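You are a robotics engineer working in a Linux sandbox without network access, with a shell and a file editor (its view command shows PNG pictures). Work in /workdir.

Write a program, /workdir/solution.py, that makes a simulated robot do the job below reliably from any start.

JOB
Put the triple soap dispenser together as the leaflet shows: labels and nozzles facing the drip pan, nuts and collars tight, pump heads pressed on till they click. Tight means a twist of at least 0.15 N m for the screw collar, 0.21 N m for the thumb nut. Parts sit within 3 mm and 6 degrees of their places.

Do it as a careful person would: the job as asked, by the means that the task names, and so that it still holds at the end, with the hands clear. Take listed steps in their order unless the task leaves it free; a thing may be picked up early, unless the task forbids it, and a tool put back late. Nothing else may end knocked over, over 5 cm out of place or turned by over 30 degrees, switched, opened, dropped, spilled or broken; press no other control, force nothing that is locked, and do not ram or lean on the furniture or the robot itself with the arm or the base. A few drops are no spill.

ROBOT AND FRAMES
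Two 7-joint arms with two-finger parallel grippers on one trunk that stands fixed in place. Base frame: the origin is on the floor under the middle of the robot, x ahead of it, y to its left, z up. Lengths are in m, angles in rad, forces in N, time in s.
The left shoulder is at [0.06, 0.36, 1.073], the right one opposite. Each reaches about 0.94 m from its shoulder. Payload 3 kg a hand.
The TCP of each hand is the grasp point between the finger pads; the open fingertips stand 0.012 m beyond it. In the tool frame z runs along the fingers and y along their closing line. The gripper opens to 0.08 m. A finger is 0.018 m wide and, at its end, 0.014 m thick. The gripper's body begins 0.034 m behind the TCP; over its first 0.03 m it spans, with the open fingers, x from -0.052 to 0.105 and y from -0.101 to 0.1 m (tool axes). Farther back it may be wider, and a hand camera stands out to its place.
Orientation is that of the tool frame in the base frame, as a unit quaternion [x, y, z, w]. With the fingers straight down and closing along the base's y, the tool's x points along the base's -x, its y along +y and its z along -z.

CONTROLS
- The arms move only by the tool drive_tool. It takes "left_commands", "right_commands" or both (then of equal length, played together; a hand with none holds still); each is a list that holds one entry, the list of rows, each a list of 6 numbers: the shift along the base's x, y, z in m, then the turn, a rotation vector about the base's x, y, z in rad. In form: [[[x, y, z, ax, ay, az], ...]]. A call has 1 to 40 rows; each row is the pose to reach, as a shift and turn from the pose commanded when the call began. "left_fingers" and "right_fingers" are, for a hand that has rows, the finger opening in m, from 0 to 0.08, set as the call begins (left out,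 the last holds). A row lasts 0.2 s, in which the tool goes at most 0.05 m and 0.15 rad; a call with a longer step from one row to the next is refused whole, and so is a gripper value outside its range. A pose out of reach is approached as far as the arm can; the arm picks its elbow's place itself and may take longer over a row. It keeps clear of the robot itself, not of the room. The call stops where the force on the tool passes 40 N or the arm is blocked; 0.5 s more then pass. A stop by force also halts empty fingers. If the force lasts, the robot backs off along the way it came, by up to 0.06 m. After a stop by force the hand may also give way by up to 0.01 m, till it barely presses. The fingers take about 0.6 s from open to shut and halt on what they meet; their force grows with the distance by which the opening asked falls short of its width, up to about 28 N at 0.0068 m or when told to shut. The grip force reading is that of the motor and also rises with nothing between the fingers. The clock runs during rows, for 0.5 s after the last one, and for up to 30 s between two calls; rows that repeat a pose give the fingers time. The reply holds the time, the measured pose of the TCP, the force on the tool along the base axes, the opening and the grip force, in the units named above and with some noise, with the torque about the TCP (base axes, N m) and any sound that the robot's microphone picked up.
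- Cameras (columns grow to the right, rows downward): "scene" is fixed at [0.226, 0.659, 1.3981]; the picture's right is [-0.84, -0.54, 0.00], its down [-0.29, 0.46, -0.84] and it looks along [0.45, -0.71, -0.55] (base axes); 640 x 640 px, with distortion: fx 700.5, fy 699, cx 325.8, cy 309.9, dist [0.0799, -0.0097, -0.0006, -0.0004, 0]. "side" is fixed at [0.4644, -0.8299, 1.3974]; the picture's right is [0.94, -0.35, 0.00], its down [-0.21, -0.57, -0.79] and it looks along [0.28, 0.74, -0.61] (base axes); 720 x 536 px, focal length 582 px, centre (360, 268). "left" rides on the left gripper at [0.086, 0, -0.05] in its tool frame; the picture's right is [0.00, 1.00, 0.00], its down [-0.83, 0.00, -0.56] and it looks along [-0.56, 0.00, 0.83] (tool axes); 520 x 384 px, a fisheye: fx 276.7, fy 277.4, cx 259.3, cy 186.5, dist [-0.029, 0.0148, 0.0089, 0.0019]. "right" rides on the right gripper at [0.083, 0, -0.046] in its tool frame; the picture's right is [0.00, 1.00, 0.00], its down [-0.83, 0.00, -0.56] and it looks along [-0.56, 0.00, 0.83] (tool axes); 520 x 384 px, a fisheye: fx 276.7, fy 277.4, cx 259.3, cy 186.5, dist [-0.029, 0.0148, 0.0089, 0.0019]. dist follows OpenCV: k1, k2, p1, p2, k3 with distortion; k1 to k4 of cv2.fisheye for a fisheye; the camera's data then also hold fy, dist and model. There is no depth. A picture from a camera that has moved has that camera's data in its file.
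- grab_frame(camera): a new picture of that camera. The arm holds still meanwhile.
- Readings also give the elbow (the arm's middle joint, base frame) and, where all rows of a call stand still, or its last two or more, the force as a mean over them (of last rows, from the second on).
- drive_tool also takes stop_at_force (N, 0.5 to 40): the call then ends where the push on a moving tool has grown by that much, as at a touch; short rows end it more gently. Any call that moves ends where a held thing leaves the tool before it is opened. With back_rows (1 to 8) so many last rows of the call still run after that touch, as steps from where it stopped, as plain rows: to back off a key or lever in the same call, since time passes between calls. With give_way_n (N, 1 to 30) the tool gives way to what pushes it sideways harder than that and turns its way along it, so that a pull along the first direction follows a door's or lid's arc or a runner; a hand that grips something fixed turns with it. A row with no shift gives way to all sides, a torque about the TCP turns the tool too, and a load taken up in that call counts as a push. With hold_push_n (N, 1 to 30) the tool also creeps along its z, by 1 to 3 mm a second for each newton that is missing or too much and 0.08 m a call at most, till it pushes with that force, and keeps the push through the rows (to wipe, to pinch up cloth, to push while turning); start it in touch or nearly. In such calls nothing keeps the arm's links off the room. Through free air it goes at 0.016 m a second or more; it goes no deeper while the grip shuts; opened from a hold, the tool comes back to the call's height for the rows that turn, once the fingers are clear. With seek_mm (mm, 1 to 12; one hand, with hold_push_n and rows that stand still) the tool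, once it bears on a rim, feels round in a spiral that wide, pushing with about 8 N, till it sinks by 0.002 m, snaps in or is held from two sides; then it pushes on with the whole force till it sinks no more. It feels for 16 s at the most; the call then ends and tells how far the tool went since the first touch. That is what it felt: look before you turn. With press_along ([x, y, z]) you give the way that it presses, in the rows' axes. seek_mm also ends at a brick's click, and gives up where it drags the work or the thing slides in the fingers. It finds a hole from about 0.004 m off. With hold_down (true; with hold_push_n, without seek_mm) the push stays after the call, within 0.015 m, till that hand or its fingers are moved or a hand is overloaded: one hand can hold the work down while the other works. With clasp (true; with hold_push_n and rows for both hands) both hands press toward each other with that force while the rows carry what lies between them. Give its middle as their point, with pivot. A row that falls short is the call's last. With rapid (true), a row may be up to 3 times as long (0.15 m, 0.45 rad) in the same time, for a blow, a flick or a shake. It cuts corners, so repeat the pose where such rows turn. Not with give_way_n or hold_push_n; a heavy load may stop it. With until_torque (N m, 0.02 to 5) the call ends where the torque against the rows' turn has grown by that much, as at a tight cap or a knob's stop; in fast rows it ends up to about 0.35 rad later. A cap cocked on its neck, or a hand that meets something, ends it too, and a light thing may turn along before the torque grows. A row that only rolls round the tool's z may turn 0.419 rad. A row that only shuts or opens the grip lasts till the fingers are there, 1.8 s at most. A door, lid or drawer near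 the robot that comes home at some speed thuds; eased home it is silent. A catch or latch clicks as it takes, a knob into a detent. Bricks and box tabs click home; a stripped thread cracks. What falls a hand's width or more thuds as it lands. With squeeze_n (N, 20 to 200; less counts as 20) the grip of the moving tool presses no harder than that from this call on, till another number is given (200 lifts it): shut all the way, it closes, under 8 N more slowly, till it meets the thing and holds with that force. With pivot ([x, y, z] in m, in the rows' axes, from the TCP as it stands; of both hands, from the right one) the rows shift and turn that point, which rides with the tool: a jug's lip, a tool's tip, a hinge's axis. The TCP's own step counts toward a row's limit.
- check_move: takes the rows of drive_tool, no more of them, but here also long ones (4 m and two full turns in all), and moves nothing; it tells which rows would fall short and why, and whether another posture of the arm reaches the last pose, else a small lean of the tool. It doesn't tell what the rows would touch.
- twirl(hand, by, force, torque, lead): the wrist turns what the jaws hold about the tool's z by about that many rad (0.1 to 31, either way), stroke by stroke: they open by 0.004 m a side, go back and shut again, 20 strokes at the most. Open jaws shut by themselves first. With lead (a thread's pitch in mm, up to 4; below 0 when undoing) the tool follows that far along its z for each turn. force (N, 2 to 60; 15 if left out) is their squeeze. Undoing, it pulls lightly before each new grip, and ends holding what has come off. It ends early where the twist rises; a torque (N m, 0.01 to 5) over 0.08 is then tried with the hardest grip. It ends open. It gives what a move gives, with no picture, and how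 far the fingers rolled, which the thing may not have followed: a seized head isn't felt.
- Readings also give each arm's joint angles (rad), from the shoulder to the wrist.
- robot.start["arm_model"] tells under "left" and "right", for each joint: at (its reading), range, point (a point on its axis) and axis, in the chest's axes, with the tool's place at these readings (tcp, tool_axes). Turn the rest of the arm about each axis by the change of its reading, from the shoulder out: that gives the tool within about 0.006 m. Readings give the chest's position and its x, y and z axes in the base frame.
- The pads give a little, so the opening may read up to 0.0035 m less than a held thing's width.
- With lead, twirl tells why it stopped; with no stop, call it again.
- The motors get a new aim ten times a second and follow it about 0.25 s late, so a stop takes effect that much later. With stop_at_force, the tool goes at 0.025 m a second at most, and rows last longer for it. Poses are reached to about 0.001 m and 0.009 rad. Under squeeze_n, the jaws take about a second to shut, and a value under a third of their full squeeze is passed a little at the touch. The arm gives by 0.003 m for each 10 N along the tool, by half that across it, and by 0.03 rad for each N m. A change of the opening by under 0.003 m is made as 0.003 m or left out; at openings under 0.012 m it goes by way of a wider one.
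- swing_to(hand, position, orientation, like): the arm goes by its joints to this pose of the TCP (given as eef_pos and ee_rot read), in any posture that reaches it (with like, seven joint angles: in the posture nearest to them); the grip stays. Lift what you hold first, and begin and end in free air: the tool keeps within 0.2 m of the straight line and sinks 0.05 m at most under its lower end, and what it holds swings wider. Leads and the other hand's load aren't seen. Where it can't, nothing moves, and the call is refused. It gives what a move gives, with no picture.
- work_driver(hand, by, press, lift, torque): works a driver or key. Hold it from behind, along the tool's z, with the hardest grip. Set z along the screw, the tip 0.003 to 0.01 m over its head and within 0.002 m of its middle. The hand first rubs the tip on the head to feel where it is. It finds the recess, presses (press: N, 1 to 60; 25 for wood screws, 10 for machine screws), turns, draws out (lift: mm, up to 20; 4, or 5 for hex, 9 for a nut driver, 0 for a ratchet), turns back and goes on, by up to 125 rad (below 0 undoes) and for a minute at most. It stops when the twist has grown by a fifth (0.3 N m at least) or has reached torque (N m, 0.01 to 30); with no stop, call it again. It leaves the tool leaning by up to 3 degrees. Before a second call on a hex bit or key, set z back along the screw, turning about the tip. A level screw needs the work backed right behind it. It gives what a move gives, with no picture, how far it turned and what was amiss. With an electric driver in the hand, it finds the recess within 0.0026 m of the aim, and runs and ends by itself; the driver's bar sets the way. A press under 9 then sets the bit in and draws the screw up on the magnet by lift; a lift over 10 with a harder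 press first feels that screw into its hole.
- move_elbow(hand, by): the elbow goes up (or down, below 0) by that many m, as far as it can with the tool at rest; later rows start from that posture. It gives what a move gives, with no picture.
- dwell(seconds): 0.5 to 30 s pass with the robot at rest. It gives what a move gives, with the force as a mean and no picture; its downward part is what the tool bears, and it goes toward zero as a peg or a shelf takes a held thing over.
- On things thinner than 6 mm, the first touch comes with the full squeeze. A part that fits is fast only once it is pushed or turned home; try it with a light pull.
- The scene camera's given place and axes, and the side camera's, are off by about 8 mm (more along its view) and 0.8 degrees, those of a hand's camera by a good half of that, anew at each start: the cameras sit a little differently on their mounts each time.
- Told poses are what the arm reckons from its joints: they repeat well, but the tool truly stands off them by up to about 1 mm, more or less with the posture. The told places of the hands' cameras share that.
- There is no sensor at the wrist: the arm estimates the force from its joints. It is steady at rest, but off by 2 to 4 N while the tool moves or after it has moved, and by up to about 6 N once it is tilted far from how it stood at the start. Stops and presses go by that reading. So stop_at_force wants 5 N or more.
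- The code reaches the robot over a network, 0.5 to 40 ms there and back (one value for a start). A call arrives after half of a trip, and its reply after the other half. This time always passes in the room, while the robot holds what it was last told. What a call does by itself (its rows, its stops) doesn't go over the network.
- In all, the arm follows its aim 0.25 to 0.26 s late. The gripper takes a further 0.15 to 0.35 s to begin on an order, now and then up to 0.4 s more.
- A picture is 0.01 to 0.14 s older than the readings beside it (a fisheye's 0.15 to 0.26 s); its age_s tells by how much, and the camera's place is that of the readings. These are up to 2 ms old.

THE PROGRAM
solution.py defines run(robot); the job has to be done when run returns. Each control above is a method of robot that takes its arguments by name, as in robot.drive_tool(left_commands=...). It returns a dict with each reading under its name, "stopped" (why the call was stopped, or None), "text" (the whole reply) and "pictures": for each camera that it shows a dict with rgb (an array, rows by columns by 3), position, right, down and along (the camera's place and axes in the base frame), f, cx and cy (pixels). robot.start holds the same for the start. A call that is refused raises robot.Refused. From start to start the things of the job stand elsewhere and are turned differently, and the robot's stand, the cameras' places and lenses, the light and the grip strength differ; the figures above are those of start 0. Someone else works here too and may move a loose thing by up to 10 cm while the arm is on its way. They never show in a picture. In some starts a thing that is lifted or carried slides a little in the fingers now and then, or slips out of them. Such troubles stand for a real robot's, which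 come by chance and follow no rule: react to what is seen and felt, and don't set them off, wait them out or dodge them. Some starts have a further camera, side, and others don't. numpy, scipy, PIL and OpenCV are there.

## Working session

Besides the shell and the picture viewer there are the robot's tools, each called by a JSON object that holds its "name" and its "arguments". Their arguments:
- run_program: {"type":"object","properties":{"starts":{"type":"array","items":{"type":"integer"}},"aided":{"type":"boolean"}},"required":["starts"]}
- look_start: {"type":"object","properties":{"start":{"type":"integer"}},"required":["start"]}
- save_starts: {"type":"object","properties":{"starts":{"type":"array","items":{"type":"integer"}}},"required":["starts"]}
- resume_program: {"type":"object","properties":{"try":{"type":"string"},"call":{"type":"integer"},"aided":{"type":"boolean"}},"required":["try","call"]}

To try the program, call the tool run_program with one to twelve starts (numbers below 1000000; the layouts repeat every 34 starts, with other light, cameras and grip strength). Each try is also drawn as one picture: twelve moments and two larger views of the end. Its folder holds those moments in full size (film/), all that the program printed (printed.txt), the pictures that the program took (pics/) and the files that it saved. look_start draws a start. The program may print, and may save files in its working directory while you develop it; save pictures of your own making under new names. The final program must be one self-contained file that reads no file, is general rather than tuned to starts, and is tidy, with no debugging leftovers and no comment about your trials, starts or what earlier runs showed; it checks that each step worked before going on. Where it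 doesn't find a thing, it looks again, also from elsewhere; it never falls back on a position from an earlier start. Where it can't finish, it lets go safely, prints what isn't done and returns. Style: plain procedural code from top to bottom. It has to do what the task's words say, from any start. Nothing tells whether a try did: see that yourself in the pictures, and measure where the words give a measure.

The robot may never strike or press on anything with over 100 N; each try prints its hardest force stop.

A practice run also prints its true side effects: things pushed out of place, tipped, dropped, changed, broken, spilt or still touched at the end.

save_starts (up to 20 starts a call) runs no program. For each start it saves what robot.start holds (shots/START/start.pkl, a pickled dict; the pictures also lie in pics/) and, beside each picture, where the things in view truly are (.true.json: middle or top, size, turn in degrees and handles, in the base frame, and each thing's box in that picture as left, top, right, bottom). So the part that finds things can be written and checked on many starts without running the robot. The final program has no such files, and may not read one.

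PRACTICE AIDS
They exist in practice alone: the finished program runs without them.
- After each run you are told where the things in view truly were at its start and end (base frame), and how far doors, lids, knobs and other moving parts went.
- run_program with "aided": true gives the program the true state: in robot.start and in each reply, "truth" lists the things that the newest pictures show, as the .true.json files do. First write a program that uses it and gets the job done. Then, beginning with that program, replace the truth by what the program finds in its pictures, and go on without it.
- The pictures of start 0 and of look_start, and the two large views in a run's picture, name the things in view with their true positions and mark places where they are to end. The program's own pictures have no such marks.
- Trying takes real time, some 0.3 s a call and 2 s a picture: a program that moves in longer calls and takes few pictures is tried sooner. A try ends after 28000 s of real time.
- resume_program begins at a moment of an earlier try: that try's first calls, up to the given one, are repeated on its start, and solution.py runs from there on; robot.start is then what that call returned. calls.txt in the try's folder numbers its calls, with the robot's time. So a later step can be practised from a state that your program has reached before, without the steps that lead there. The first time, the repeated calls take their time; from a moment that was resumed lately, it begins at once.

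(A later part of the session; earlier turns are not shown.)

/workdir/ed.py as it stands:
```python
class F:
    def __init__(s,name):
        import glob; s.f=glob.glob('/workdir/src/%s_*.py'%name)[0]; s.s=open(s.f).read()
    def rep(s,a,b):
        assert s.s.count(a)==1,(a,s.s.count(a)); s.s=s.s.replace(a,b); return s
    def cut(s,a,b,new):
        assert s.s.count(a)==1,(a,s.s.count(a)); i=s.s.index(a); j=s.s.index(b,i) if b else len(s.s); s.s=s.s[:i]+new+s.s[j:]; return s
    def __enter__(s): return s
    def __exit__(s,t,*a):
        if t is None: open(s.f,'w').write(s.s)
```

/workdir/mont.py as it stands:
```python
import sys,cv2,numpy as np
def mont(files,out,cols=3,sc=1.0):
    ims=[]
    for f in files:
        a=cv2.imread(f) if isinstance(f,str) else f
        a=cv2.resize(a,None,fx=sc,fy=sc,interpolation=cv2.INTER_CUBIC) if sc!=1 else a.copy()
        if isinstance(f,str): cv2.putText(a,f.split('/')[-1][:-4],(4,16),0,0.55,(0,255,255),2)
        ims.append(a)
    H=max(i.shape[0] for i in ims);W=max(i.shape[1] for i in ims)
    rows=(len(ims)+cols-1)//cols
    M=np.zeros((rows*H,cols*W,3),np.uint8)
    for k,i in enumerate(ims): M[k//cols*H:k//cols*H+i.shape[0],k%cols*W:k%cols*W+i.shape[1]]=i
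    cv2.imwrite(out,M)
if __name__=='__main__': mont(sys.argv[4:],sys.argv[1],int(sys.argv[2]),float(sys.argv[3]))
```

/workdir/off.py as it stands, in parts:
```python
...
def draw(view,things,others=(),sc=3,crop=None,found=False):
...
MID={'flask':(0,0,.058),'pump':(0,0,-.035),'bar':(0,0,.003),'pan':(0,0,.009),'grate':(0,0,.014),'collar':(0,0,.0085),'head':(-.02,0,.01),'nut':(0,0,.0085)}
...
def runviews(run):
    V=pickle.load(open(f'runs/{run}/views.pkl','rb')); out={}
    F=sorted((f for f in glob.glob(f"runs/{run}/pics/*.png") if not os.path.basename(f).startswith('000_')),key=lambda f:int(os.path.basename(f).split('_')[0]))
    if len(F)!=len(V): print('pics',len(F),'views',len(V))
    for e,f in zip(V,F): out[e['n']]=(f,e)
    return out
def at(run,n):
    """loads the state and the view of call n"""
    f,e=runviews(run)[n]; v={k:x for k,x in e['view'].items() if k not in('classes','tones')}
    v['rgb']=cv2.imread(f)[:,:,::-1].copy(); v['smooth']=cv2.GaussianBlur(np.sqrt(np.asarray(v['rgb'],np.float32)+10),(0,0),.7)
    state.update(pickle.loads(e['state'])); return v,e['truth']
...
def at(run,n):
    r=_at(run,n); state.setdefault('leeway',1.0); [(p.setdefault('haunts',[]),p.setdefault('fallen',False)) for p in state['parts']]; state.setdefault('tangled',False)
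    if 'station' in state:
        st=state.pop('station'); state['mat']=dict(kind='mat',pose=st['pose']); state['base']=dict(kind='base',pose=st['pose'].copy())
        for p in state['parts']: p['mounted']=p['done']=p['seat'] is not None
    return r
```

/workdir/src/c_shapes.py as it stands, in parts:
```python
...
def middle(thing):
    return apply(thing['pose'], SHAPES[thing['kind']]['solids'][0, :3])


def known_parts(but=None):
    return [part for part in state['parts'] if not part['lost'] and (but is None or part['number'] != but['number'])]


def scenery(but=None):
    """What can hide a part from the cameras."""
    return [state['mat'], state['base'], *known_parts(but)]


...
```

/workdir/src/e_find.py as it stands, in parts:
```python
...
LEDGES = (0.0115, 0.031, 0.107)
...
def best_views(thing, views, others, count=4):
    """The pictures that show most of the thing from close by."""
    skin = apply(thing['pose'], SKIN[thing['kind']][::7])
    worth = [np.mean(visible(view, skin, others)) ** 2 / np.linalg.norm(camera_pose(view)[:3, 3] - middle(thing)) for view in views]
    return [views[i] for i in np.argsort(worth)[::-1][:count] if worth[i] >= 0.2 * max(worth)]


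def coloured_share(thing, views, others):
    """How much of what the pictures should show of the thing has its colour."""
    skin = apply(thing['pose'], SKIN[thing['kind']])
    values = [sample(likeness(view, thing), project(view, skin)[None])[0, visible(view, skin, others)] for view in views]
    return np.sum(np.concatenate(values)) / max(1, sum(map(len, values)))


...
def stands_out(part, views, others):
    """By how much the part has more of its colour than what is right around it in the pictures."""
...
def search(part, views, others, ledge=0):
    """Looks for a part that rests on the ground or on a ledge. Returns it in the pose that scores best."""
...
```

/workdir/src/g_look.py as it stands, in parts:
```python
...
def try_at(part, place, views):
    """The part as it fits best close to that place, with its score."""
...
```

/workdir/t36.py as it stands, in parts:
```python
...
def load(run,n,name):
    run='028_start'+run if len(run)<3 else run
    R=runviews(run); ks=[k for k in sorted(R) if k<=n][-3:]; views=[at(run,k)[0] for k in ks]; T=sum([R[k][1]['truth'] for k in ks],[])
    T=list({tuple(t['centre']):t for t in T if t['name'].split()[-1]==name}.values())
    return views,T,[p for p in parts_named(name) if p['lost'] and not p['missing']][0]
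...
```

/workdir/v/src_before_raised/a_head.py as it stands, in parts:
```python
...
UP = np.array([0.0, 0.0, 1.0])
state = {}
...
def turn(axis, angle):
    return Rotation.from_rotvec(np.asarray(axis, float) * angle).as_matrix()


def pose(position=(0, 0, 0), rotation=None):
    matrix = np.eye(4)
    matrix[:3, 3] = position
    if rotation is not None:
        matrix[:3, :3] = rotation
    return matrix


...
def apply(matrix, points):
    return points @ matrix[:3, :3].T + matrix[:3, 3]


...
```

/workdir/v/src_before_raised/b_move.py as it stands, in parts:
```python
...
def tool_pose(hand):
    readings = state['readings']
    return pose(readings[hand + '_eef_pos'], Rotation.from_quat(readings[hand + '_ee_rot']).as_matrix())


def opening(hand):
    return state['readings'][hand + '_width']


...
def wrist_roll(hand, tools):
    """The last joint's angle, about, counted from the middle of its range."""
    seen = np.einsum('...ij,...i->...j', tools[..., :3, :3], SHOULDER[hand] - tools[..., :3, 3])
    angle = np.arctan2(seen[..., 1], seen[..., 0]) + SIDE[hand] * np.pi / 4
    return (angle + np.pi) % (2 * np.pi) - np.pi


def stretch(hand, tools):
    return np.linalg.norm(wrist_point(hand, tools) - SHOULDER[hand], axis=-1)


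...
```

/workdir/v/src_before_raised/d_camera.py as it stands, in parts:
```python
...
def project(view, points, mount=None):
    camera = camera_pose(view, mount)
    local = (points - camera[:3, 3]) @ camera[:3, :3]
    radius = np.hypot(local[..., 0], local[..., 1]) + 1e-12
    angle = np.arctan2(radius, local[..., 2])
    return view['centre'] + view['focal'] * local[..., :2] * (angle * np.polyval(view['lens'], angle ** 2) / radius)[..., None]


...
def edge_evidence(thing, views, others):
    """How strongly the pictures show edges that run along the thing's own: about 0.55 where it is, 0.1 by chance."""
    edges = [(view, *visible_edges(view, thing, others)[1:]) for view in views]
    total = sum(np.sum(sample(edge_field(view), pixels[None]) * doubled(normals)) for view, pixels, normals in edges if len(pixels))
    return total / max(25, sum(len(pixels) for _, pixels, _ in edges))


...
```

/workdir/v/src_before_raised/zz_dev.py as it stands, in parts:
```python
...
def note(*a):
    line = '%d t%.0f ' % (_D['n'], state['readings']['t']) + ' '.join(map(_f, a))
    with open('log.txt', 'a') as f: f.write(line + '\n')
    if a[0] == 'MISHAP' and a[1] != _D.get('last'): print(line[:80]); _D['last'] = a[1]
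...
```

View /workdir/v/o.png

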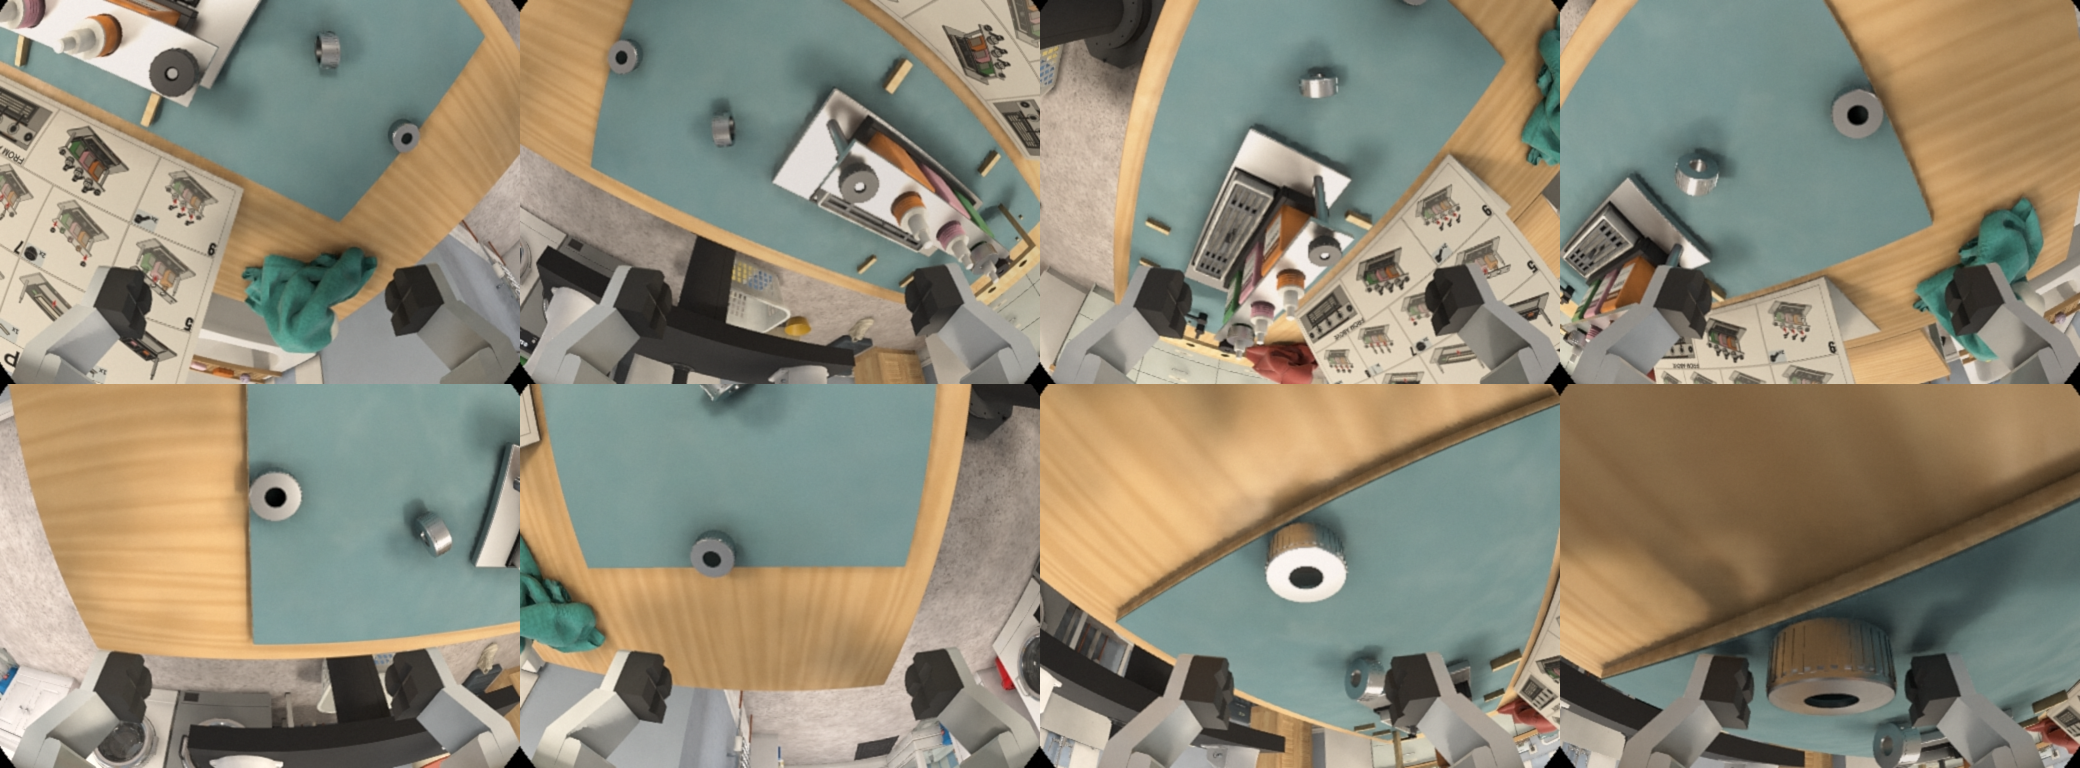

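```bash
cd /workdir && cat > t47.py <<'EOF'
from off import *
run='029_start45'
R=runviews(run); ns=sorted(R)
groups=[[566,572,577],[582,587,593],[658,663,669],[687,693,698]]
groups+= [[n for n in ns if a<n<=b] for a,b in ((698,714),(714,731),(731,747),(898,914))]
for g in groups:
    views=[at(run,n)[0] for n in g]; T=at(run,g[-1])[1]
    part=[p for p in state['parts'] if p['name']=='collar' and p['fallen']][0]
    part['lost']=True
    others=scenery()
    t0=time.time()
    out=[]
    for ledge in (0,*LEDGES):
        f=search(part,views,others,ledge); ch=best_views(f,views,others)
        out.append('L%.2f s%.2f e%.2f c%.2f so%.2f %s z%.2f'%(ledge,f['score'],edge_evidence(f,ch,others),coloured_share(f,ch,others),stands_out(f,ch,others),middle(f).round(3),f['pose'][2,2]))
    best=None
    for yaw in range(0,360,30):
        place=pose((0.707,0.175,0.7665),turn(UP,np.radians(yaw))@turn((0,1,0),np.pi/2))@pose((0,0,-.0085))
        t=try_at(part,place,views)
        if best is None or t['score']>best['score']: best=t
    ch=best_views(best,views,others)
    print(g,'TRUE s%.2f e%.2f c%.2f so%.2f n%d'%(best['score'],edge_evidence(best,ch,others),coloured_share(best,ch,others),stands_out(best,ch,others),len(ch)),middle(best).round(3))
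    print('   '+'\n   '.join(out))
EOF
timeout 570 python t47.py
```

```text
[566, 572, 577] TRUE s0.23 e0.24 c0.56 so0.56 n3 [0.706 0.176 0.767]
   L0.00 s0.23 e0.24 c0.56 so0.56 [0.708 0.176 0.767] z0.03
   L0.01 s0.13 e0.31 c0.98 so0.17 [ 0.718 -0.159  0.769] z-1.00
   L0.03 s0.19 e0.38 c1.00 so0.20 [ 0.719 -0.115  0.794] z0.07
   L0.11 s0.08 e0.19 c0.85 so0.16 [0.763 0.086 0.867] z1.00
[582, 587, 593] TRUE s0.21 e0.27 c0.46 so0.46 n2 [0.707 0.175 0.767]
   L0.00 s0.48 e0.48 c1.00 so0.28 [0.916 0.175 0.754] z-0.20
   L0.01 s0.18 e0.21 c0.77 so0.35 [0.689 0.091 0.768] z0.94
   L0.03 s0.24 e0.45 c1.00 so0.21 [0.682 0.055 0.788] z0.06
   L0.11 s0.04 e0.07 c0.52 so0.34 [ 0.729 -0.061  0.871] z-0.86
[658, 663, 669] TRUE s0.28 e0.28 c0.62 so0.62 n2 [0.706 0.176 0.766]
   L0.00 s0.46 e0.55 c0.96 so0.34 [0.884 0.554 0.749] z-0.90
   L0.01 s0.31 e0.28 c0.95 so0.44 [0.779 0.091 0.776] z0.00
   L0.03 s0.20 e0.28 c0.98 so0.43 [0.717 0.054 0.788] z-0.97
   L0.11 s0.33 e0.40 c0.61 so0.34 [0.791 0.09  0.874] z0.02
[687, 693, 698] TRUE s0.24 e0.24 c0.63 so0.63 n3 [0.707 0.176 0.766]
   L0.00 s0.25 e0.25 c0.61 so0.61 [0.707 0.176 0.766] z0.03
   L0.01 s0.52 e0.43 c0.99 so0.48 [0.791 0.082 0.774] z0.00
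   L0.03 s0.35 e0.33 c0.98 so0.42 [0.791 0.063 0.779] z-0.01
   L0.11 s0.17 e0.28 c0.92 so0.25 [0.745 0.076 0.878] z0.36
[703, 708, 714] TRUE s0.28 e0.28 c0.58 so0.58 n2 [0.707 0.175 0.767]
   L0.00 s0.27 e0.28 c0.57 so0.57 [0.707 0.175 0.767] z0.01
   L0.01 s0.15 e0.22 c0.97 so0.29 [0.785 0.077 0.786] z0.20
   L0.03 s0.18 e0.25 c0.94 so0.42 [0.719 0.046 0.791] z-0.97
   L0.11 s0.14 e0.16 c0.91 so0.31 [0.763 0.077 0.865] z-1.00
[720, 725, 731] TRUE s0.28 e0.28 c0.60 so0.60 n2 [0.707 0.175 0.767]
   L0.00 s0.27 e0.28 c0.59 so0.59 [0.707 0.176 0.767] z0.03
   L0.01 s0.10 e0.15 c0.73 so0.34 [0.703 0.093 0.768] z-1.00
   L0.03 s0.18 e0.25 c0.94 so0.46 [0.715 0.051 0.787] z-0.99
   L0.11 s0.12 e0.15 c0.83 so0.33 [0.769 0.078 0.87 ] z-1.00
[736, 742, 747] TRUE s0.29 e0.30 c0.58 so0.58 n3 [0.707 0.175 0.767]
   L0.00 s0.29 e0.30 c0.59 so0.59 [0.707 0.175 0.767] z0.00
   L0.01 s0.34 e0.33 c0.96 so0.47 [0.774 0.096 0.774] z0.35
   L0.03 s0.13 e0.40 c1.00 so0.14 [ 0.69  -0.009  0.795] z0.00
   L0.11 s0.00 e0.53 c1.00 so0.00 [0.718 0.034 0.795] z-0.17
[903, 908, 914] TRUE s0.29 e0.29 c0.60 so0.60 n2 [0.707 0.176 0.767]
   L0.00 s0.27 e0.27 c1.00 so0.18 [0.504 0.425 0.753] z-0.96
   L0.01 s0.17 e0.17 c0.92 so0.38 [0.783 0.083 0.77 ] z-1.00
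   L0.03 s0.14 e0.22 c0.92 so0.26 [0.781 0.069 0.791] z-0.66
   L0.11 s0.18 e0.22 c0.91 so0.33 [0.766 0.077 0.868] z0.99
```

```bash
cd /workdir && cat > t48.py <<'EOF'
from off import *
run='029_start45'
ims=[]
for g in ([566,572,577],[736,742,747]):
    views=[at(run,n)[0] for n in g]
    part=[p for p in state['parts'] if p['name']=='collar' and p['fallen']][0]; part['lost']=True
    f=search(part,views,scenery(),0)
    for v in views:
        ims.append(draw(v,[f],sc=6,crop=400))
        a=cv2.resize(v['rgb'][:,:,::-1],None,fx=6,fy=6,interpolation=cv2.INTER_CUBIC); c=(project(v,middle(f)[None])[0]+.5)*6
        ims.append(cv2.getRectSubPix(a,(400,400),tuple(map(float,c))))
cv2.imwrite('v/o.png',np.vstack([np.hstack(ims[i:i+4]) for i in (0,4,8)]))
EOF
timeout 570 python t48.py
```

```text
(no output)
```

View /workdir/v/o.png

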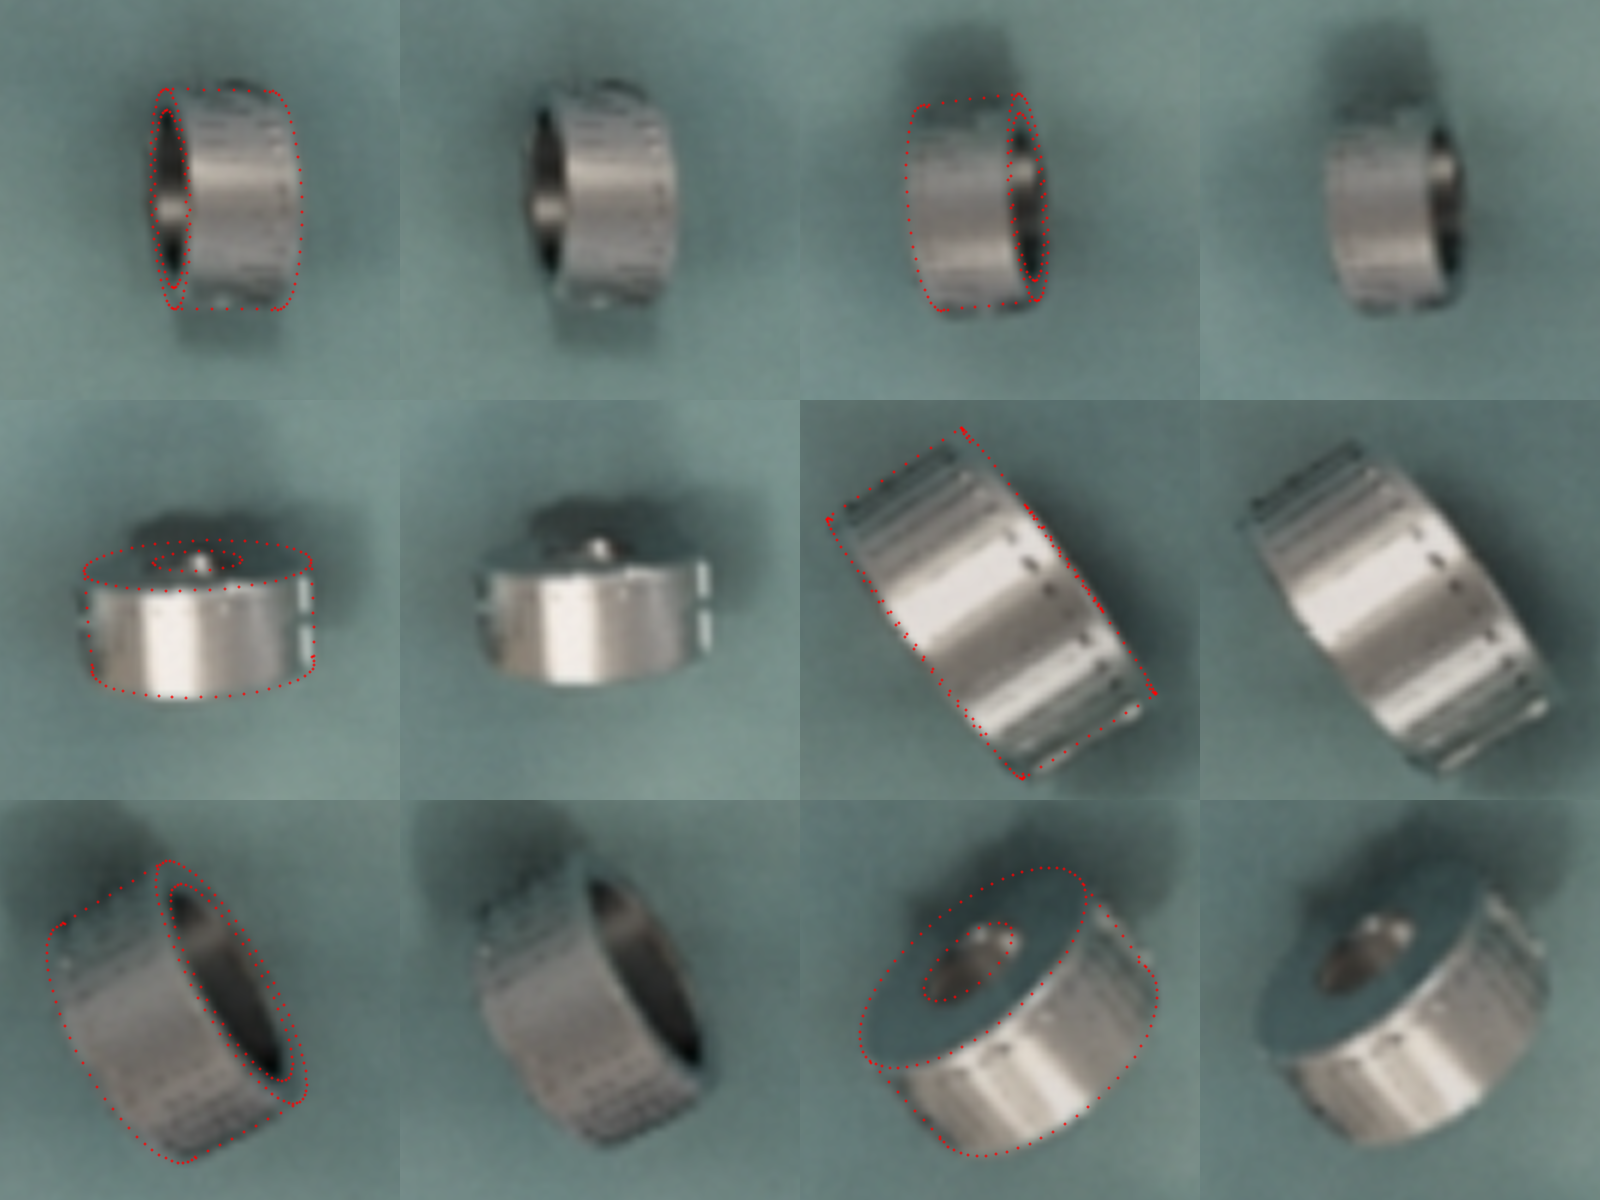

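```bash
cd /workdir && sed -n 67,131p src/e_find.py; cat > t49.py <<'EOF'
# cases of fallen parts: (run, view numbers, part number)
import pickle,glob,sys
cases=[]
for f in sorted(glob.glob('runs/02[3789]_start*/views.pkl')):
    run=f.split('/')[1]; V=pickle.load(open(f,'rb'))
    found=[(int(l.split()[0]),l.split()) for l in open(f'runs/{run}/log.txt') if ' found ' in l]
    ns=[e['n'] for e in V]; seen={}
    for n in sorted({n for n,_ in found}):
        if n not in ns or n<70: continue
        i=ns.index(n); st=pickle.loads(V[i]['state'])
        for p in st['parts']:
            if p['lost'] and p.get('fallen') and not p['missing'] and any(m==n and w[3]==p['name'].split()[0] for m,w in found):
                k=p['number']
                if k in seen and n-seen[k]<150: continue
                seen[k]=n; cases.append((run,ns[i-2:i+1],k,p['name']))
pickle.dump(cases,open('v/fallen.pkl','wb'))
import collections; print(len(cases),collections.Counter(c[3] for c in cases))
EOF
python t49.py
```

```text
def ground_height(points, ceiling=0.013):
    """The height of the highest flat top under each point, leaving out those more than the ceiling above the mat."""
    mat = state['mat']['pose']
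    heights = np.full(points.shape[:-1], -MAT_THICKNESS)
    grounds = [(thing['pose'], SHAPES[thing['kind']]['solids']) for thing in scenery() if thing.get('mounted', True)]
    for place, solids in [(mat, [MAT]), *grounds]:
        local = apply(np.linalg.inv(place), points)
        for solid in solids:
            top = place[2, 3] + solid[2] + solid[5] - mat[2, 3]
            if top < ceiling and not solid[6]:
                heights[(abs(local[..., :2] - solid[:2]) < solid[3:5]).all(-1) & (heights < top)] = top
    return mat[2, 3] + heights


def skin_and_ground(part):
    """Points all over a part and the height of what is below each."""
    skin = apply(part['pose'], SKIN[part['kind']])
    return skin, ground_height(skin, max(0.013, middle(part)[2] - state['mat']['pose'][2, 3]))


TIPPINGS = Rotation.from_rotvec([(x, y, 0) for x in range(-20, 21) for y in range(-20, 21) if np.hypot(x, y) < 21], degrees=True).as_matrix()


def turned_about(place, centre, rotation):
    return pose(centre, rotation) @ shifted(place, -centre)


def set_down(part):
    """The pose in which the part comes to rest on the ground below it, tipping a little if it must."""
    centre = middle(part)
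    skin, ground = skin_and_ground(part)
    heights = np.max(ground - TIPPINGS[:, 2] @ (skin - centre).T, axis=1)
    best = np.argmin(heights + 0.004 * np.arccos(TIPPINGS[:, 2, 2]) ** 2)
    return shifted(turned_about(part['pose'], centre, TIPPINGS[best]), (heights[best] - centre[2]) * UP)


def occupancy(thing, views, masks, points):
    """For each point of a level grid, how far the pictures agree that the thing's colour is there."""
    total, weight = np.zeros(points.shape[:2]), np.zeros(points.shape[:2])
    for view, mask in zip(views, masks):
        pixels = project(view, points)
        distance = np.linalg.norm(points - camera_pose(view)[:3, 3], axis=2)
        counts = in_frame(view, pixels) * sample(mask, pixels, cv2.INTER_NEAREST) * (distance < 0.55) / distance ** 2
        total += counts * sample(likeness(view, thing), pixels)
        weight += counts
    return np.float32(((total + 0.5) / (weight + 1)) ** 2)


def best_matches(occupied, solids, rotation, height, yaws, allowed=True):
    """Where the cut through the solids at that height suits the occupied cells best: score, cell and rotation."""
    size = int((np.max(np.linalg.norm(abs(solids[:, :3]) + solids[:, 3:6], axis=1)) + 0.012) / CELL)
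    steps = np.arange(-size, size + 1) * CELL
    plane = np.stack(np.meshgrid(steps, steps, [height], indexing='ij'), axis=-1).reshape(-1, 3)
    scores = []
    for yaw in yaws:
        depth = distance_to(solids, plane @ turn(UP, yaw) @ rotation).reshape(len(steps), -1)
        inside = depth < 0.0005
        around = cv2.dilate(np.uint8(inside), cv2.getStructuringElement(cv2.MORPH_ELLIPSE, (9, 9))) & ~inside
        scores.append(cv2.filter2D(occupied, -1, np.float32(inside / inside.sum() - around / around.sum())))
    best = np.where(allowed, np.max(scores, axis=0), -1)
    peaks = np.argwhere(best == cv2.dilate(best, np.ones((9, 9))))
    peaks = sorted(map(tuple, peaks), key=lambda cell: -best[cell])[:3]
    return [(best[cell], cell, turn(UP, yaws[np.argmax([score[cell] for score in scores])]) @ rotation) for cell in peaks]


111 Counter({'head': 28, 'pump': 24, 'collar': 14, 'pan': 10, 'nut': 7, 'bar': 6, 'grate': 6, 'shampoo': 6, 'body wash': 5, 'conditioner': 5})
```

```bash
cd /workdir && cat > t50.py <<'EOF'
from off import *
NAME={'pan':'drip pan','grate':'drip grate','bar':'lock bar','nut':'thumb nut','pump':'dip tube pump','collar':'screw collar','head':'pump head'}
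cases=pickle.load(open('v/fallen.pkl','rb')); k=int(sys.argv[1]); out=[]
_p=polish; C=[]
def polish(part,views,others):
    t=_p(part,views,others); ch=best_views(t,views,others); c=coloured_share(t,ch,others)
    C.append(dict(score=t['score'],colour=c,around=c-stands_out(t,ch,others),n=len(ch),pose=t['pose'],ledge=L[0])); return t
import off; off.polish=polish; L=[0]
for run,g,num,name in cases[k::2]:
    R=runviews(run); views=[at(run,n)[0] for n in g]
    T=[t for n in g for t in R[n][1]['truth'] if t['name']==NAME.get(name,name+' flask')]
    part=state['parts'][num]; others=scenery(); C.clear()
    for l in (0,*LEDGES):
        L[0]=l
        if l and max(c['score'] for c in C if not c['ledge'])>.5: break
        try: off.search(part,views,others,l)
        except Exception as e: print('ERR',run,g,e)
    known=[apply(p['pose'],np.array(MID[p['kind']])) for p in known_parts() if p['name']==name]
    T=[t for t in T if all(np.linalg.norm(q-t['centre'])>.008 for q in known)]
    for c in C:
        m=apply(c['pose'],np.array(MID[part['kind']])); t=min(T,key=lambda t:np.linalg.norm(m-t['centre']),default=None)
        c['err']=1 if t is None else np.linalg.norm(m-t['centre']); c['dtilt']=0 if t is None else abs(np.degrees(np.arccos(np.clip(c['pose'][2,2],-1,1)))-t['tilt'])
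        c['local']=apply(np.linalg.inv(state['mat']['pose']),m); c['dist']=np.linalg.norm((m-middle(part))[:2])
    out.append((run,g,name,[dict(c) for c in C],[(t['centre'],t['tilt']) for t in T[-1:]]))
    pickle.dump(out,open(f'v/fallen_out{k}.pkl','wb'))
print('done')
EOF
export OMP_NUM_THREADS=1 OPENBLAS_NUM_THREADS=1; (python t50.py 0 > v/t50_0.txt 2>&1 &) ; python t50.py 1 > v/t50_1.txt 2>&1; cat v/t50_*.txt
```

```text
Still running in the background as job /tmp/bash_jobs.1000/dbefd1b2d2b1 (pid 9810).
```

```bash
cd /workdir && for s in 41 48 50 60; do echo "== $s"; grep -B4 -A4 "MISHAP" runs/029_start$s/log.txt | sed 's/TRUTH//' | cut -c1-165; done | head -130
```

```text
== 41
176 t306 lowered body wash 0.17 True [0.0000 0.0000]
180 t311 confirm body wash 0.45 0.91 0.31 [-0.201 0.346 -0.050] (err [-0.226 1.071 0.641] tilt 0/0 dyaw 2)
180 t311 PLAN conditioner left 2.68 spare [0.096 -0.536 -0.839 0.656 0.409 0.764] [0.592 0.594 -0.545 0.615 0.015 0.857] 0.0255
189 t328 confirm conditioner 0.24 0.07037 0.05719 [-0.008 -0.302 0.034] (err [-97.6 -5.5 -0.2] tilt 90/90 dyaw -179)
189 t328 MISHAP the conditioner is not where it was
207 t352 found conditioner 6.237e-05 (err [-97.8 -4.9 -0.6] tilt 89/90 dyaw -178)
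207 t352 found conditioner 0.49 (err [0.790 0.567 -0.293] tilt 90/90 dyaw -144)
207 t352 PLAN conditioner left 2.57 spare [0.066 -0.541 -0.839 0.758 0.415 0.764] [0.592 0.594 -0.545 0.615 0.015 0.857] 0.0255
213 t372 confirm conditioner 0.57 0.94 0.40 [0.0 -1.9 0.2] (err [0.8 -1.4 -0.1] tilt 90/90 dyaw 179)
--
701 t1613 confirm collar 0.52 0.94 0.27 [-0.5 -1.5 0.6] (err [0.1 1.9 1.2] tilt 0/0)
701 t1613 home collar True 0.55
701 t1613 PLAN head right 0.62 seat [0.019 0.108 -0.994 0.720 -0.390 0.765] [0.000 0.000 -1.000 0.744 -0.029 0.917] 0.0628
706 t1624 confirm head 0.74 0.74 0.52 [-0.037 0.355 -0.412] (err [-0.117 1.073 1.010] tilt 1/0 dyaw -0)
708 t1628 MISHAP the fingers met something on their way to the head
725 t1652 base 0.74 [-0.037 0.418 -0.001] 0.01203 [0.765 -0.099 0.750]
741 t1672 found head 0.46 (err [0.115 0.949 0.893] tilt 0/0 dyaw -0)
741 t1672 found head 0.50 (err [0.2 0.6 1.2] tilt 0/0 dyaw 1)
757 t1705 found head 0.53 (err [0.0 0.8 1.3] tilt 1/0 dyaw 0)
== 48
431 t997 confirm pump 0.67 0.89 0.43 [0.026 0.218 0.058] (err [0.194 -0.784 -0.032] tilt 0/0)
432 t1000 gripped pump 0.0127 0.0135 44.60 [0.3 -0.5 1.4]
435 t1003 HEARD drive_tool heard: thud stopped in row 5 (right hand): the held thing le
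435 t1003 STOP drive_tool stopped in row 5 (right hand): the held thing left the tool; the commanded pose is now the measured one
435 t1004 MISHAP the pump slipped out of the fingers
451 t1026 found pump 0.14 (err [36.8 251.8 -4.0] tilt 87/68)
468 t1078 found pump 0.44 (err [-0.340 -0.690 0.582] tilt 68/68)
468 t1078 PLAN pump right 0.68 seat [-0.104 0.180 -0.978 0.721 -0.224 0.873] [0.180 0.104 -0.978 0.764 0.069 0.897] 0.0135
473 t1112 confirm pump 0.73 0.87 0.51 [-0.431 -0.301 0.024] (err [0.071 -0.894 -0.076] tilt 0/0)
--
515 t1178 PLAN pump left 5.09 spare [0.751 0.060 -0.658 0.680 -0.094 0.803] [0.488 0.574 -0.658 0.598 -0.026 0.802] 0.003
524 t1201 confirm pump 0.66 0.99 0.47 [-0.695 0.251 0.001] (err [-0.777 -0.267 0.583] tilt 68/68)
528 t1206 confirm pump 0.56 0.99 0.43 [0.193 -0.119 0.003] (err [-0.563 -0.392 0.589] tilt 68/68)
530 t1209 gripped pump 0.0007 0.003 43.90 [-2.4 -3.3 1.7]
530 t1209 MISHAP the fingers did not close on the pump
548 t1230 found pump 0.43 (err [0.236 -0.678 0.851] tilt 84/84)
548 t1230 PLAN pump left 4.71 spare [0.418 -0.023 -0.908 0.641 -0.104 0.782] [0.312 0.280 -0.908 0.602 0.087 0.781] 0.003
553 t1260 confirm pump 0.65 0.88 0.29 [-0.067 0.216 -0.025] (err [0.286 -0.497 0.826] tilt 84/84)
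557 t1264 confirm pump 0.54 0.81 0.29 [0.270 0.084 0.094] (err [0.703 -0.458 0.935] tilt 84/84)
558 t1266 gripped pump 0.0007 0.003 44.10 [-2.1 -1.5 2.2]
558 t1266 MISHAP the fingers did not close on the pump
576 t1291 found pump 0.43 (err [0.1 -0.7 1.4] tilt 90/89)
576 t1291 PLAN pump left 3.41 spare [0.002 0.008 -1.000 0.618 -0.124 0.767] [0.002 0.008 -1.000 0.615 0.184 0.765] 0.0145
581 t1319 confirm pump 0.70 0.95 0.50 [0.349 0.212 -0.007] (err [0.5 -0.5 1.4] tilt 90/89)
585 t1323 confirm pump 0.46 0.99 0.40 [0.014 -0.558 0.135] (err [0.5 -1.0 1.5] tilt 89/89)
--
604 t1353 confirm pump 0.64 0.89 0.45 [-0.382 -0.501 0.008] (err [0.5 1.2 3.2] tilt 90/84)
608 t1357 confirm pump 0.51 0.92 0.36 [0.130 -0.195 0.026] (err [0.7 1.0 3.2] tilt 90/84)
609 t1360 gripped pump 0.0124 0.0135 44.30 [-0.8 1.1 1.8]
611 t1361 STOP drive_tool stopped in row 1 (left hand): the held thing left the tool; the commanded pose is now the measured one
611 t1361 MISHAP the pump slipped out of the fingers
629 t1383 found pump 0.41 (err [-0.2 -0.2 1.2] tilt 84/84)
629 t1383 PLAN pump left 2.16 seat [-0.491 -0.573 -0.656 0.672 0.193 0.769] [0.554 0.149 -0.819 0.761 -0.071 0.899] 0.0135
635 t1408 confirm pump 0.77 0.94 0.53 [0.757 0.601 -0.011] (err [0.6 0.4 1.2] tilt 84/84)
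639 t1412 confirm pump 0.62 0.93 0.47 [-0.315 0.431 0.001] (err [0.3 0.9 1.2] tilt 84/84)
--
734 t1639 sought collar [0.4 -5.7 5.2]
738 t1642 held collar 0.74 [0.640 -0.016 -0.876] [-0.071 0.898 -0.017] (err [-1.1 -1.2 0.3] tilt 1/0) 0.0347
740 t1645 lowered collar 10.21 True [1.0 -6.7]
742 t1663 sought collar [2.6 -11.4 12.1]
743 t1665 MISHAP the collar did not go into its seat
749 t1674 held collar 0.59 [-0.967 0.530 0.374] [0.2 -1.9 0.2] (err [1.6 0.2 -0.5] tilt 2/1) 0.0347
751 t1677 lowered collar 0.24 True [0.0000 0.0000]
755 t1681 confirm collar 0.79 0.70 0.61 [-0.553 0.512 -0.012] (err [1.7 0.1 0.1] tilt 0/0)
771 t1702 base 0.77 [0.060 0.032 -0.018] -0.03476 [0.765 -0.000 0.749]
== 50
767 t1722 PLAN head right 1.50 seat [-0.236 0.331 -0.914 0.778 -0.181 0.769] [0.359 -0.191 -0.914 0.765 0.031 0.919] 0.0233
775 t1739 confirm head 0.53 0.84 0.47 [0.7 -1.2 -0.1] (err [0.3 -1.9 1.4] tilt 1/0 dyaw -0)
779 t1744 confirm head 0.46 0.97 0.27 [0.266 -0.004 -0.098] (err [0.5 -2.0 1.2] tilt 1/0 dyaw -1)
780 t1746 gripped head 0.0227 0.0233 25.90 [-0.300 1.100 1.100]
784 t1752 MISHAP the arm fell short
790 t1760 held head 0.52 [0.599 0.440 -0.528] [0.2 -0.4 1.2] (err [0.1 -3.0 1.4] tilt 2/0 dyaw -2) 0.0226
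792 t1763 lowered head 0.44 True [0.0000 0.0000]
796 t1767 confirm head 0.57 0.84 0.45 [-0.527 -0.166 -0.008] (err [0.0 -2.9 1.6] tilt 0/0 dyaw -2)
815 t1798 base 0.79 [0.832 0.001 -0.016] 0.05779 [0.765 0.100 0.749]
== 60
117 t210 gripped grate 0.005 0.0052 35.90 [1.5 0.2 0.1]
123 t216 held grate 0.49 [0.146 0.154 -0.137] [-0.067 -0.044 0.044] (err [0.2 -0.3 1.2] tilt 0/0 dyaw 0) 0.005
125 t220 lowered grate 0.33 True [0.0000 0.0000]
129 t224 confirm grate 0.32 1.00 0.45 [-0.455 -0.038 0.006] (err [0.604 -0.607 0.917] tilt 0/0 dyaw -0)
129 t224 MISHAP there is no way to move the bar
146 t248 found bar 0.83 (err [0.0 -0.9 1.1] tilt 1/0 dyaw 0)
146 t248 PLAN bar right 2.01 spare [0.403 -0.001 -0.915 0.848 -0.036 0.770] [-0.388 0.047 -0.921 0.606 -0.066 0.768] 0.0406
155 t268 confirm bar 0.56 0.85 0.53 [-0.235 -0.256 0.028] (err [-1.3 0.7 -0.6] tilt 1/0 dyaw 0)
159 t273 confirm bar 0.59 0.91 0.47 [0.041 0.066 0.428] (err [-1.3 0.8 -0.1] tilt 1/0 dyaw 0)
--
507 t1115 PLAN collar left 0.88 seat [0.109 -0.177 -0.978 0.806 0.316 0.766] [0.147 -0.147 -0.978 0.762 -0.069 0.888] 0.0353
516 t1134 confirm collar 0.63 0.78 0.57 [0.975 0.324 0.060] (err [-0.009 -0.389 0.978] tilt 0/0)
520 t1138 confirm collar 0.57 0.48 0.52 [0.346 -0.642 0.190] (err [0.3 -1.0 1.2] tilt 0/0)
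522 t1141 gripped collar 0.0338 0.0353 36.50 [0.400 0.800 -1.000]
526 t1147 MISHAP the arm fell short
532 t1154 held collar 0.74 [-0.460 -0.145 -0.083] [-0.021 -0.179 0.043] (err [0.869 -0.866 1.044] tilt 0/0) 0.0338
534 t1157 lowered collar 0.07631 True [0.0000 0.0000]
538 t1161 confirm collar 0.65 0.76 0.55 [-1.5 -0.2 -0.0] (err [-0.2 -0.2 1.2] tilt 0/0)
556 t1189 base 0.80 [0.570 -0.284 -0.013] -0.088 [0.765 -0.001 0.750]
```

```bash
cd /workdir && grep -h " gripped " runs/02[3-9]_start*/log.txt | awk '$5<0.003 {print $4,$5}' | sort | uniq -c | sort -k2,2 -k3,3n | tr '\n' ';'; echo; awk '$1>=715 && $1<=745' runs/029_start48/log.txt | sed 's/TRUTH//' | cut -c1-170; grep -h "fell short" runs/02[3-9]_start*/log.txt | wc -l; grep -B4 "fell short" runs/02[6-9]_start*/log.txt | grep -E "PLAN|fell" | cut -c6-170 | head -30; head -c 600 runs/029_start60/calls.txt; ls runs/029_start60
```

```text
      1 collar 0;      6 head 0;      2 pan 0.0021;     19 pan 0.0022;     16 pan 0.0023;     13 pan 0.0024;      3 pan 0.0025;      2 pump 0.0007;
718 t1601 confirm collar 0.77 0.70 0.58 [1.024 0.586 0.051] (err [1.4 0.0 -0.2] tilt 0/0)
722 t1606 confirm collar 0.49 0.62 0.40 [0.876 -0.402 0.292] (err [2.3 -0.4 0.1] tilt 0/0)
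724 t1608 gripped collar 0.0348 0.0353 44.00 [-1.4 -2.7 1.8]
730 t1616 held collar 0.75 [0.911 0.232 0.361] [0.2 -1.9 0.0] (err [-1.8 -1.5 -1.6] tilt 2/0) 0.0348
732 t1621 lowered collar 9.82 True [0.0000 0.0000]
734 t1639 sought collar [0.4 -5.7 5.2]
738 t1642 held collar 0.74 [0.640 -0.016 -0.876] [-0.071 0.898 -0.017] (err [-1.1 -1.2 0.3] tilt 1/0) 0.0347
740 t1645 lowered collar 10.21 True [1.0 -6.7]
742 t1663 sought collar [2.6 -11.4 12.1]
743 t1665 MISHAP the collar did not go into its seat
15
028_start46/log.txt:1924 t3955 MISHAP the arm fell short
028_start56/log.txt:712 t1496 MISHAP the arm fell short
029_start50/log.txt-767 t1722 PLAN head right 1.50 seat [-0.236 0.331 -0.914 0.778 -0.181 0.769] [0.359 -0.191 -0.914 0.765 0.031 0.919] 0.0233
029_start50/log.txt:784 t1752 MISHAP the arm fell short
029_start60/log.txt-507 t1115 PLAN collar left 0.88 seat [0.109 -0.177 -0.978 0.806 0.316 0.766] [0.147 -0.147 -0.978 0.762 -0.069 0.888] 0.0353
029_start60/log.txt:526 t1147 MISHAP the arm fell short
1 2.0 s drive_tool
2 3.1 s drive_tool
3 4.1 s dwell
4 4.1 s grab_frame
5 6.1 s drive_tool
6 7.1 s dwell
7 7.1 s grab_frame
8 10.2 s drive_tool
9 11.2 s dwell
10 11.2 s grab_frame
11 13.3 s drive_tool
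12 14.3 s dwell
13 14.3 s grab_frame
14 17.5 s drive_tool
15 18.5 s dwell
16 18.5 s grab_frame
17 23.0 s drive_tool
18 24.4 s drive_tool
19 25.4 s dwell
20 25.4 s grab_frame
21 28.1 s drive_tool
22 29.1 s dwell
23 29.1 s grab_frame
24 50.3 s drive_tool
25 52.8 s drive_tool
26 53.5 s drive_tool
27 56.8 s drive_tool
28 57.8 s dwell
29 57.8 s grab_frame
30 60.5 s drive_tool
31 61.6 s dwell
32 61.6 s calls.txt
film
film.png
log.txt
pics
printed.txt
solution.py
views.pkl
```

```bash
cd /workdir && cat > /tmp/e1.py <<'EOF'
from ed import F
with F('h') as f:
    f.rep("or opening(hand) < 0.001:", "or opening(hand) < EMPTY:")
    f.rep("if opening(hand) > 0.001:", "if opening(hand) > EMPTY:")
    f.rep("max(0.001, plan['grip']['width'] - 0.015)", "max(EMPTY, plan['grip']['width'] - 0.015)")
    f.rep("""TRAVEL = {'nut': 0.007, 'collar': 0.006, 'head': 0.006}
""", """TRAVEL = {'nut': 0.007, 'collar': 0.006, 'head': 0.006}
# Below this opening there is nothing between the fingers.
EMPTY = 0.0003
""")
with F('g') as f:
    f.rep("""    if distance > 0.005 or angle > 0.05:
""", """    if distance > 0.005 or angle > 0.05:
        note('SHORT', hand, 1000 * (tool_pose(hand) - target)[:3, 3], angle, stretch(hand, target), wrist_roll(hand, target), str(state['readings'][hand + '_joint angles']), state['readings']['text'][:300].replace('\\n', ' '))  # DEV
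""")
EOF
PYTHONPATH=. python /tmp/e1.py; sleep 500; cat v/t50_*.txt; python -c "
import pickle
print([len(pickle.load(open(f'/workdir/v/fallen_out{k}.pkl','rb'))) for k in (0,1)])"
```

```text
done
[56, 53]
```

```bash
cd /workdir && sleep 45; cat > t51.py <<'EOF'
import pickle,numpy as np
D=[x for k in (0,1) for x in pickle.load(open(f'v/fallen_out{k}.pkl','rb'))]
def ok(c): return c['err']<.006 and c['dtilt']<20
rows=[]
for run,g,name,C,T in D:
    G=[c for c in C if not c['ledge']]
    tr=max([c for c in G if ok(c)],key=lambda c:c['score'],default=None)
    near=max([c for c in G if not ok(c) and c['err']<.03],key=lambda c:c['score'],default=None)
    fa=max([c for c in G if c['err']>=.03],key=lambda c:c['score'],default=None)
    lt=max([c for c in C if c['ledge'] and ok(c)],key=lambda c:c['score'],default=None)
    def lf_(c): return c['score']*np.clip((c['colour']-c['around'])/.4,0,1.4 if c['n']>1 else .7)
    lf=max([c for c in C if c['ledge'] and c['err']>=.03],key=lf_,default=None)
    f=lambda c:'%.2f/%.2f'%(c['score'],c['around']) if c else '    -    '
    if tr and tr['score']>.4 and (not fa or fa['score']<.25) and (not near or near['score']<tr['score']): continue
    print(run[1:3],run[9:].ljust(2),str(g[-1]).ljust(4),name[:6].ljust(6),'T',f(tr),'N',f(near),'F',f(fa),'d%.2f'%fa['dist'] if fa else '     ',np.round(fa['local'][:2],2) if fa and fa['score']>.25 else '','LT %.2f'%lf_(lt) if lt else '','LF %.2f'%lf_(lf) if lf and lf_(lf)>.25 else '', '' if T else 'noT')
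EOF
python t51.py
```

```text
28 39 117  pan    T     -     N     -     F 0.16/0.55 d0.35  LT 0.59 LF 0.28 
28 43 145  grate  T 0.47/0.02 N     -     F 0.36/0.12 d0.03 [-0.16 -0.15]  LF 0.50 
28 46 117  pan    T     -     N     -     F 0.39/0.37 d0.24 [-0.23  0.18] LT 0.63 LF 0.32 
28 46 843  pump   T     -     N     -     F 0.12/0.50 d0.30    
28 46 1259 head   T 0.31/0.02 N 0.22/0.02 F 0.14/0.49 d0.31    
28 46 1433 head   T     -     N     -     F 0.21/0.46 d0.42   LF 0.52 
28 46 1608 head   T     -     N     -     F 0.25/0.47 d0.25   LF 0.25 
28 46 1762 head   T     -     N     -     F 0.10/0.02 d0.28    
28 46 2041 head   T     -     N     -     F 0.45/0.10 d0.41 [0.12 0.17]   
28 54 488  pump   T     -     N     -     F 0.10/0.37 d0.20    
28 55 120  pan    T     -     N     -     F 0.16/0.57 d0.28   LF 0.27 
28 55 543  pump   T     -     N     -     F 0.11/0.54 d0.21    
28 55 1035 head   T 0.36/0.04 N 0.25/0.13 F 0.20/0.14 d0.14    
28 56 693  pump   T     -     N     -     F 0.12/0.33 d0.27  LT 0.52  
28 56 877  pump   T     -     N     -     F 0.10/0.51 d0.28  LT 0.41  
28 56 1209 pump   T     -     N     -     F 0.10/0.59 d0.26  LT 0.52  
28 56 1369 pump   T     -     N     -     F 0.13/0.52 d0.45    
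28 56 1826 head   T     -     N     -     F 0.26/0.12 d0.46 [-0.02 -0.61] LT 0.61 LF 0.38 
28 59 302  body w T     -     N 0.43/0.06 F 0.24/0.22 d0.18    
28 63 221  bar    T     -     N     -     F 0.20/0.55 d0.24   LF 0.35 
28 63 692  pump   T     -     N     -     F 0.09/0.59 d0.24  LT 0.39  
28 63 930  pump   T     -     N     -     F 0.13/0.56 d0.33  LT 0.40  
28 66 484  nut    T     -     N     -     F 0.58/0.01 d0.00 [-0.04 -0.3 ]   noT
28 66 800  pump   T     -     N     -     F 0.14/0.49 d0.19    
29 45 731  collar T 0.27/0.00 N 0.11/0.08 F 0.23/0.68 d0.50    
29 48 451  pump   T     -     N     -     F 0.10/0.52 d0.20    
28 39 147  grate  T 0.41/0.04 N     -     F 0.28/0.08 d0.02 [-0.15 -0.1 ]  LF 0.41 
28 43 115  pan    T     -     N     -     F 0.33/0.47 d0.25 [-0.24  0.18] LT 0.64 LF 0.26 
28 43 683  pump   T     -     N     -     F 0.09/0.53 d0.30    
28 46 150  grate  T     -     N 0.39/0.36 F     -              
28 46 362  shampo T     -     N 0.12/0.28 F 0.15/0.44 d0.18    
28 46 767  pump   T     -     N     -     F 0.10/0.44 d0.39    
28 46 1162 head   T     -     N     -     F 0.16/0.78 d0.24  LT 0.32 LF 0.31 
28 46 1414 head   T 0.37/0.03 N 0.27/0.07 F 0.13/0.14 d0.18  LT 0.41 LF 0.32 
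28 46 1583 head   T 0.32/0.13 N 0.24/0.15 F 0.20/0.10 d0.02  LT 0.34  
28 46 1746 head   T     -     N     -     F 0.27/0.39 d0.64 [-0.25  0.4 ]  LF 0.28 
28 46 1906 head   T     -     N     -     F 0.19/0.65 d0.62   LF 0.29 
28 46 2219 head   T     -     N     -     F 0.20/0.51 d0.38    
28 55 285  shampo T 0.40/0.03 N     -     F     -              
28 55 513  pump   T     -     N     -     F 0.09/0.57 d0.24    
28 55 951  head   T 0.27/0.07 N 0.26/0.07 F 0.12/0.98 d0.21    
28 56 116  pan    T     -     N     -     F 0.19/0.53 d0.34  LT 0.66 LF 0.38 
28 56 532  pump   T     -     N     -     F 0.12/0.46 d0.29  LT 0.46  
28 56 877  pump   T     -     N     -     F 0.10/0.51 d0.25  LT 0.41  
28 56 1045 pump   T     -     N     -     F 0.14/0.17 d0.20    
28 56 1209 pump   T     -     N     -     F 0.10/0.59 d0.30  LT 0.52  
28 56 1426 pump   T     -     N     -     F 0.10/0.58 d0.23  LT 0.49  
28 56 1675 head   T     -     N     -     F 0.17/0.93 d0.27  LT 0.48  
28 59 603  nut    T     -     N     -     F 0.58/0.00 d0.00 [ 0.07 -0.34]   noT
28 59 1060 head   T 0.39/0.04 N 0.31/0.05 F     -             LF 0.28 
28 63 830  pump   T     -     N     -     F 0.11/0.31 d0.27  LT 0.38  
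28 63 991  pump   T 0.40/0.01 N     -     F 0.12/0.53 d0.34  LT 0.49  
28 63 1221 head   T 0.38/0.06 N 0.35/0.09 F 0.12/0.98 d0.22    
28 66 747  pump   T     -     N     -     F 0.09/0.34 d0.19    
28 66 852  pump   T     -     N     -     F 0.12/0.60 d0.41    
29 42 212  body w T 0.40/0.08 N     -     F     -              
29 45 577  collar T 0.23/0.00 N 0.09/0.00 F     -              
29 45 898  collar T 0.23/0.00 N     -     F 0.06/0.99 d0.56   LF 0.33 
```

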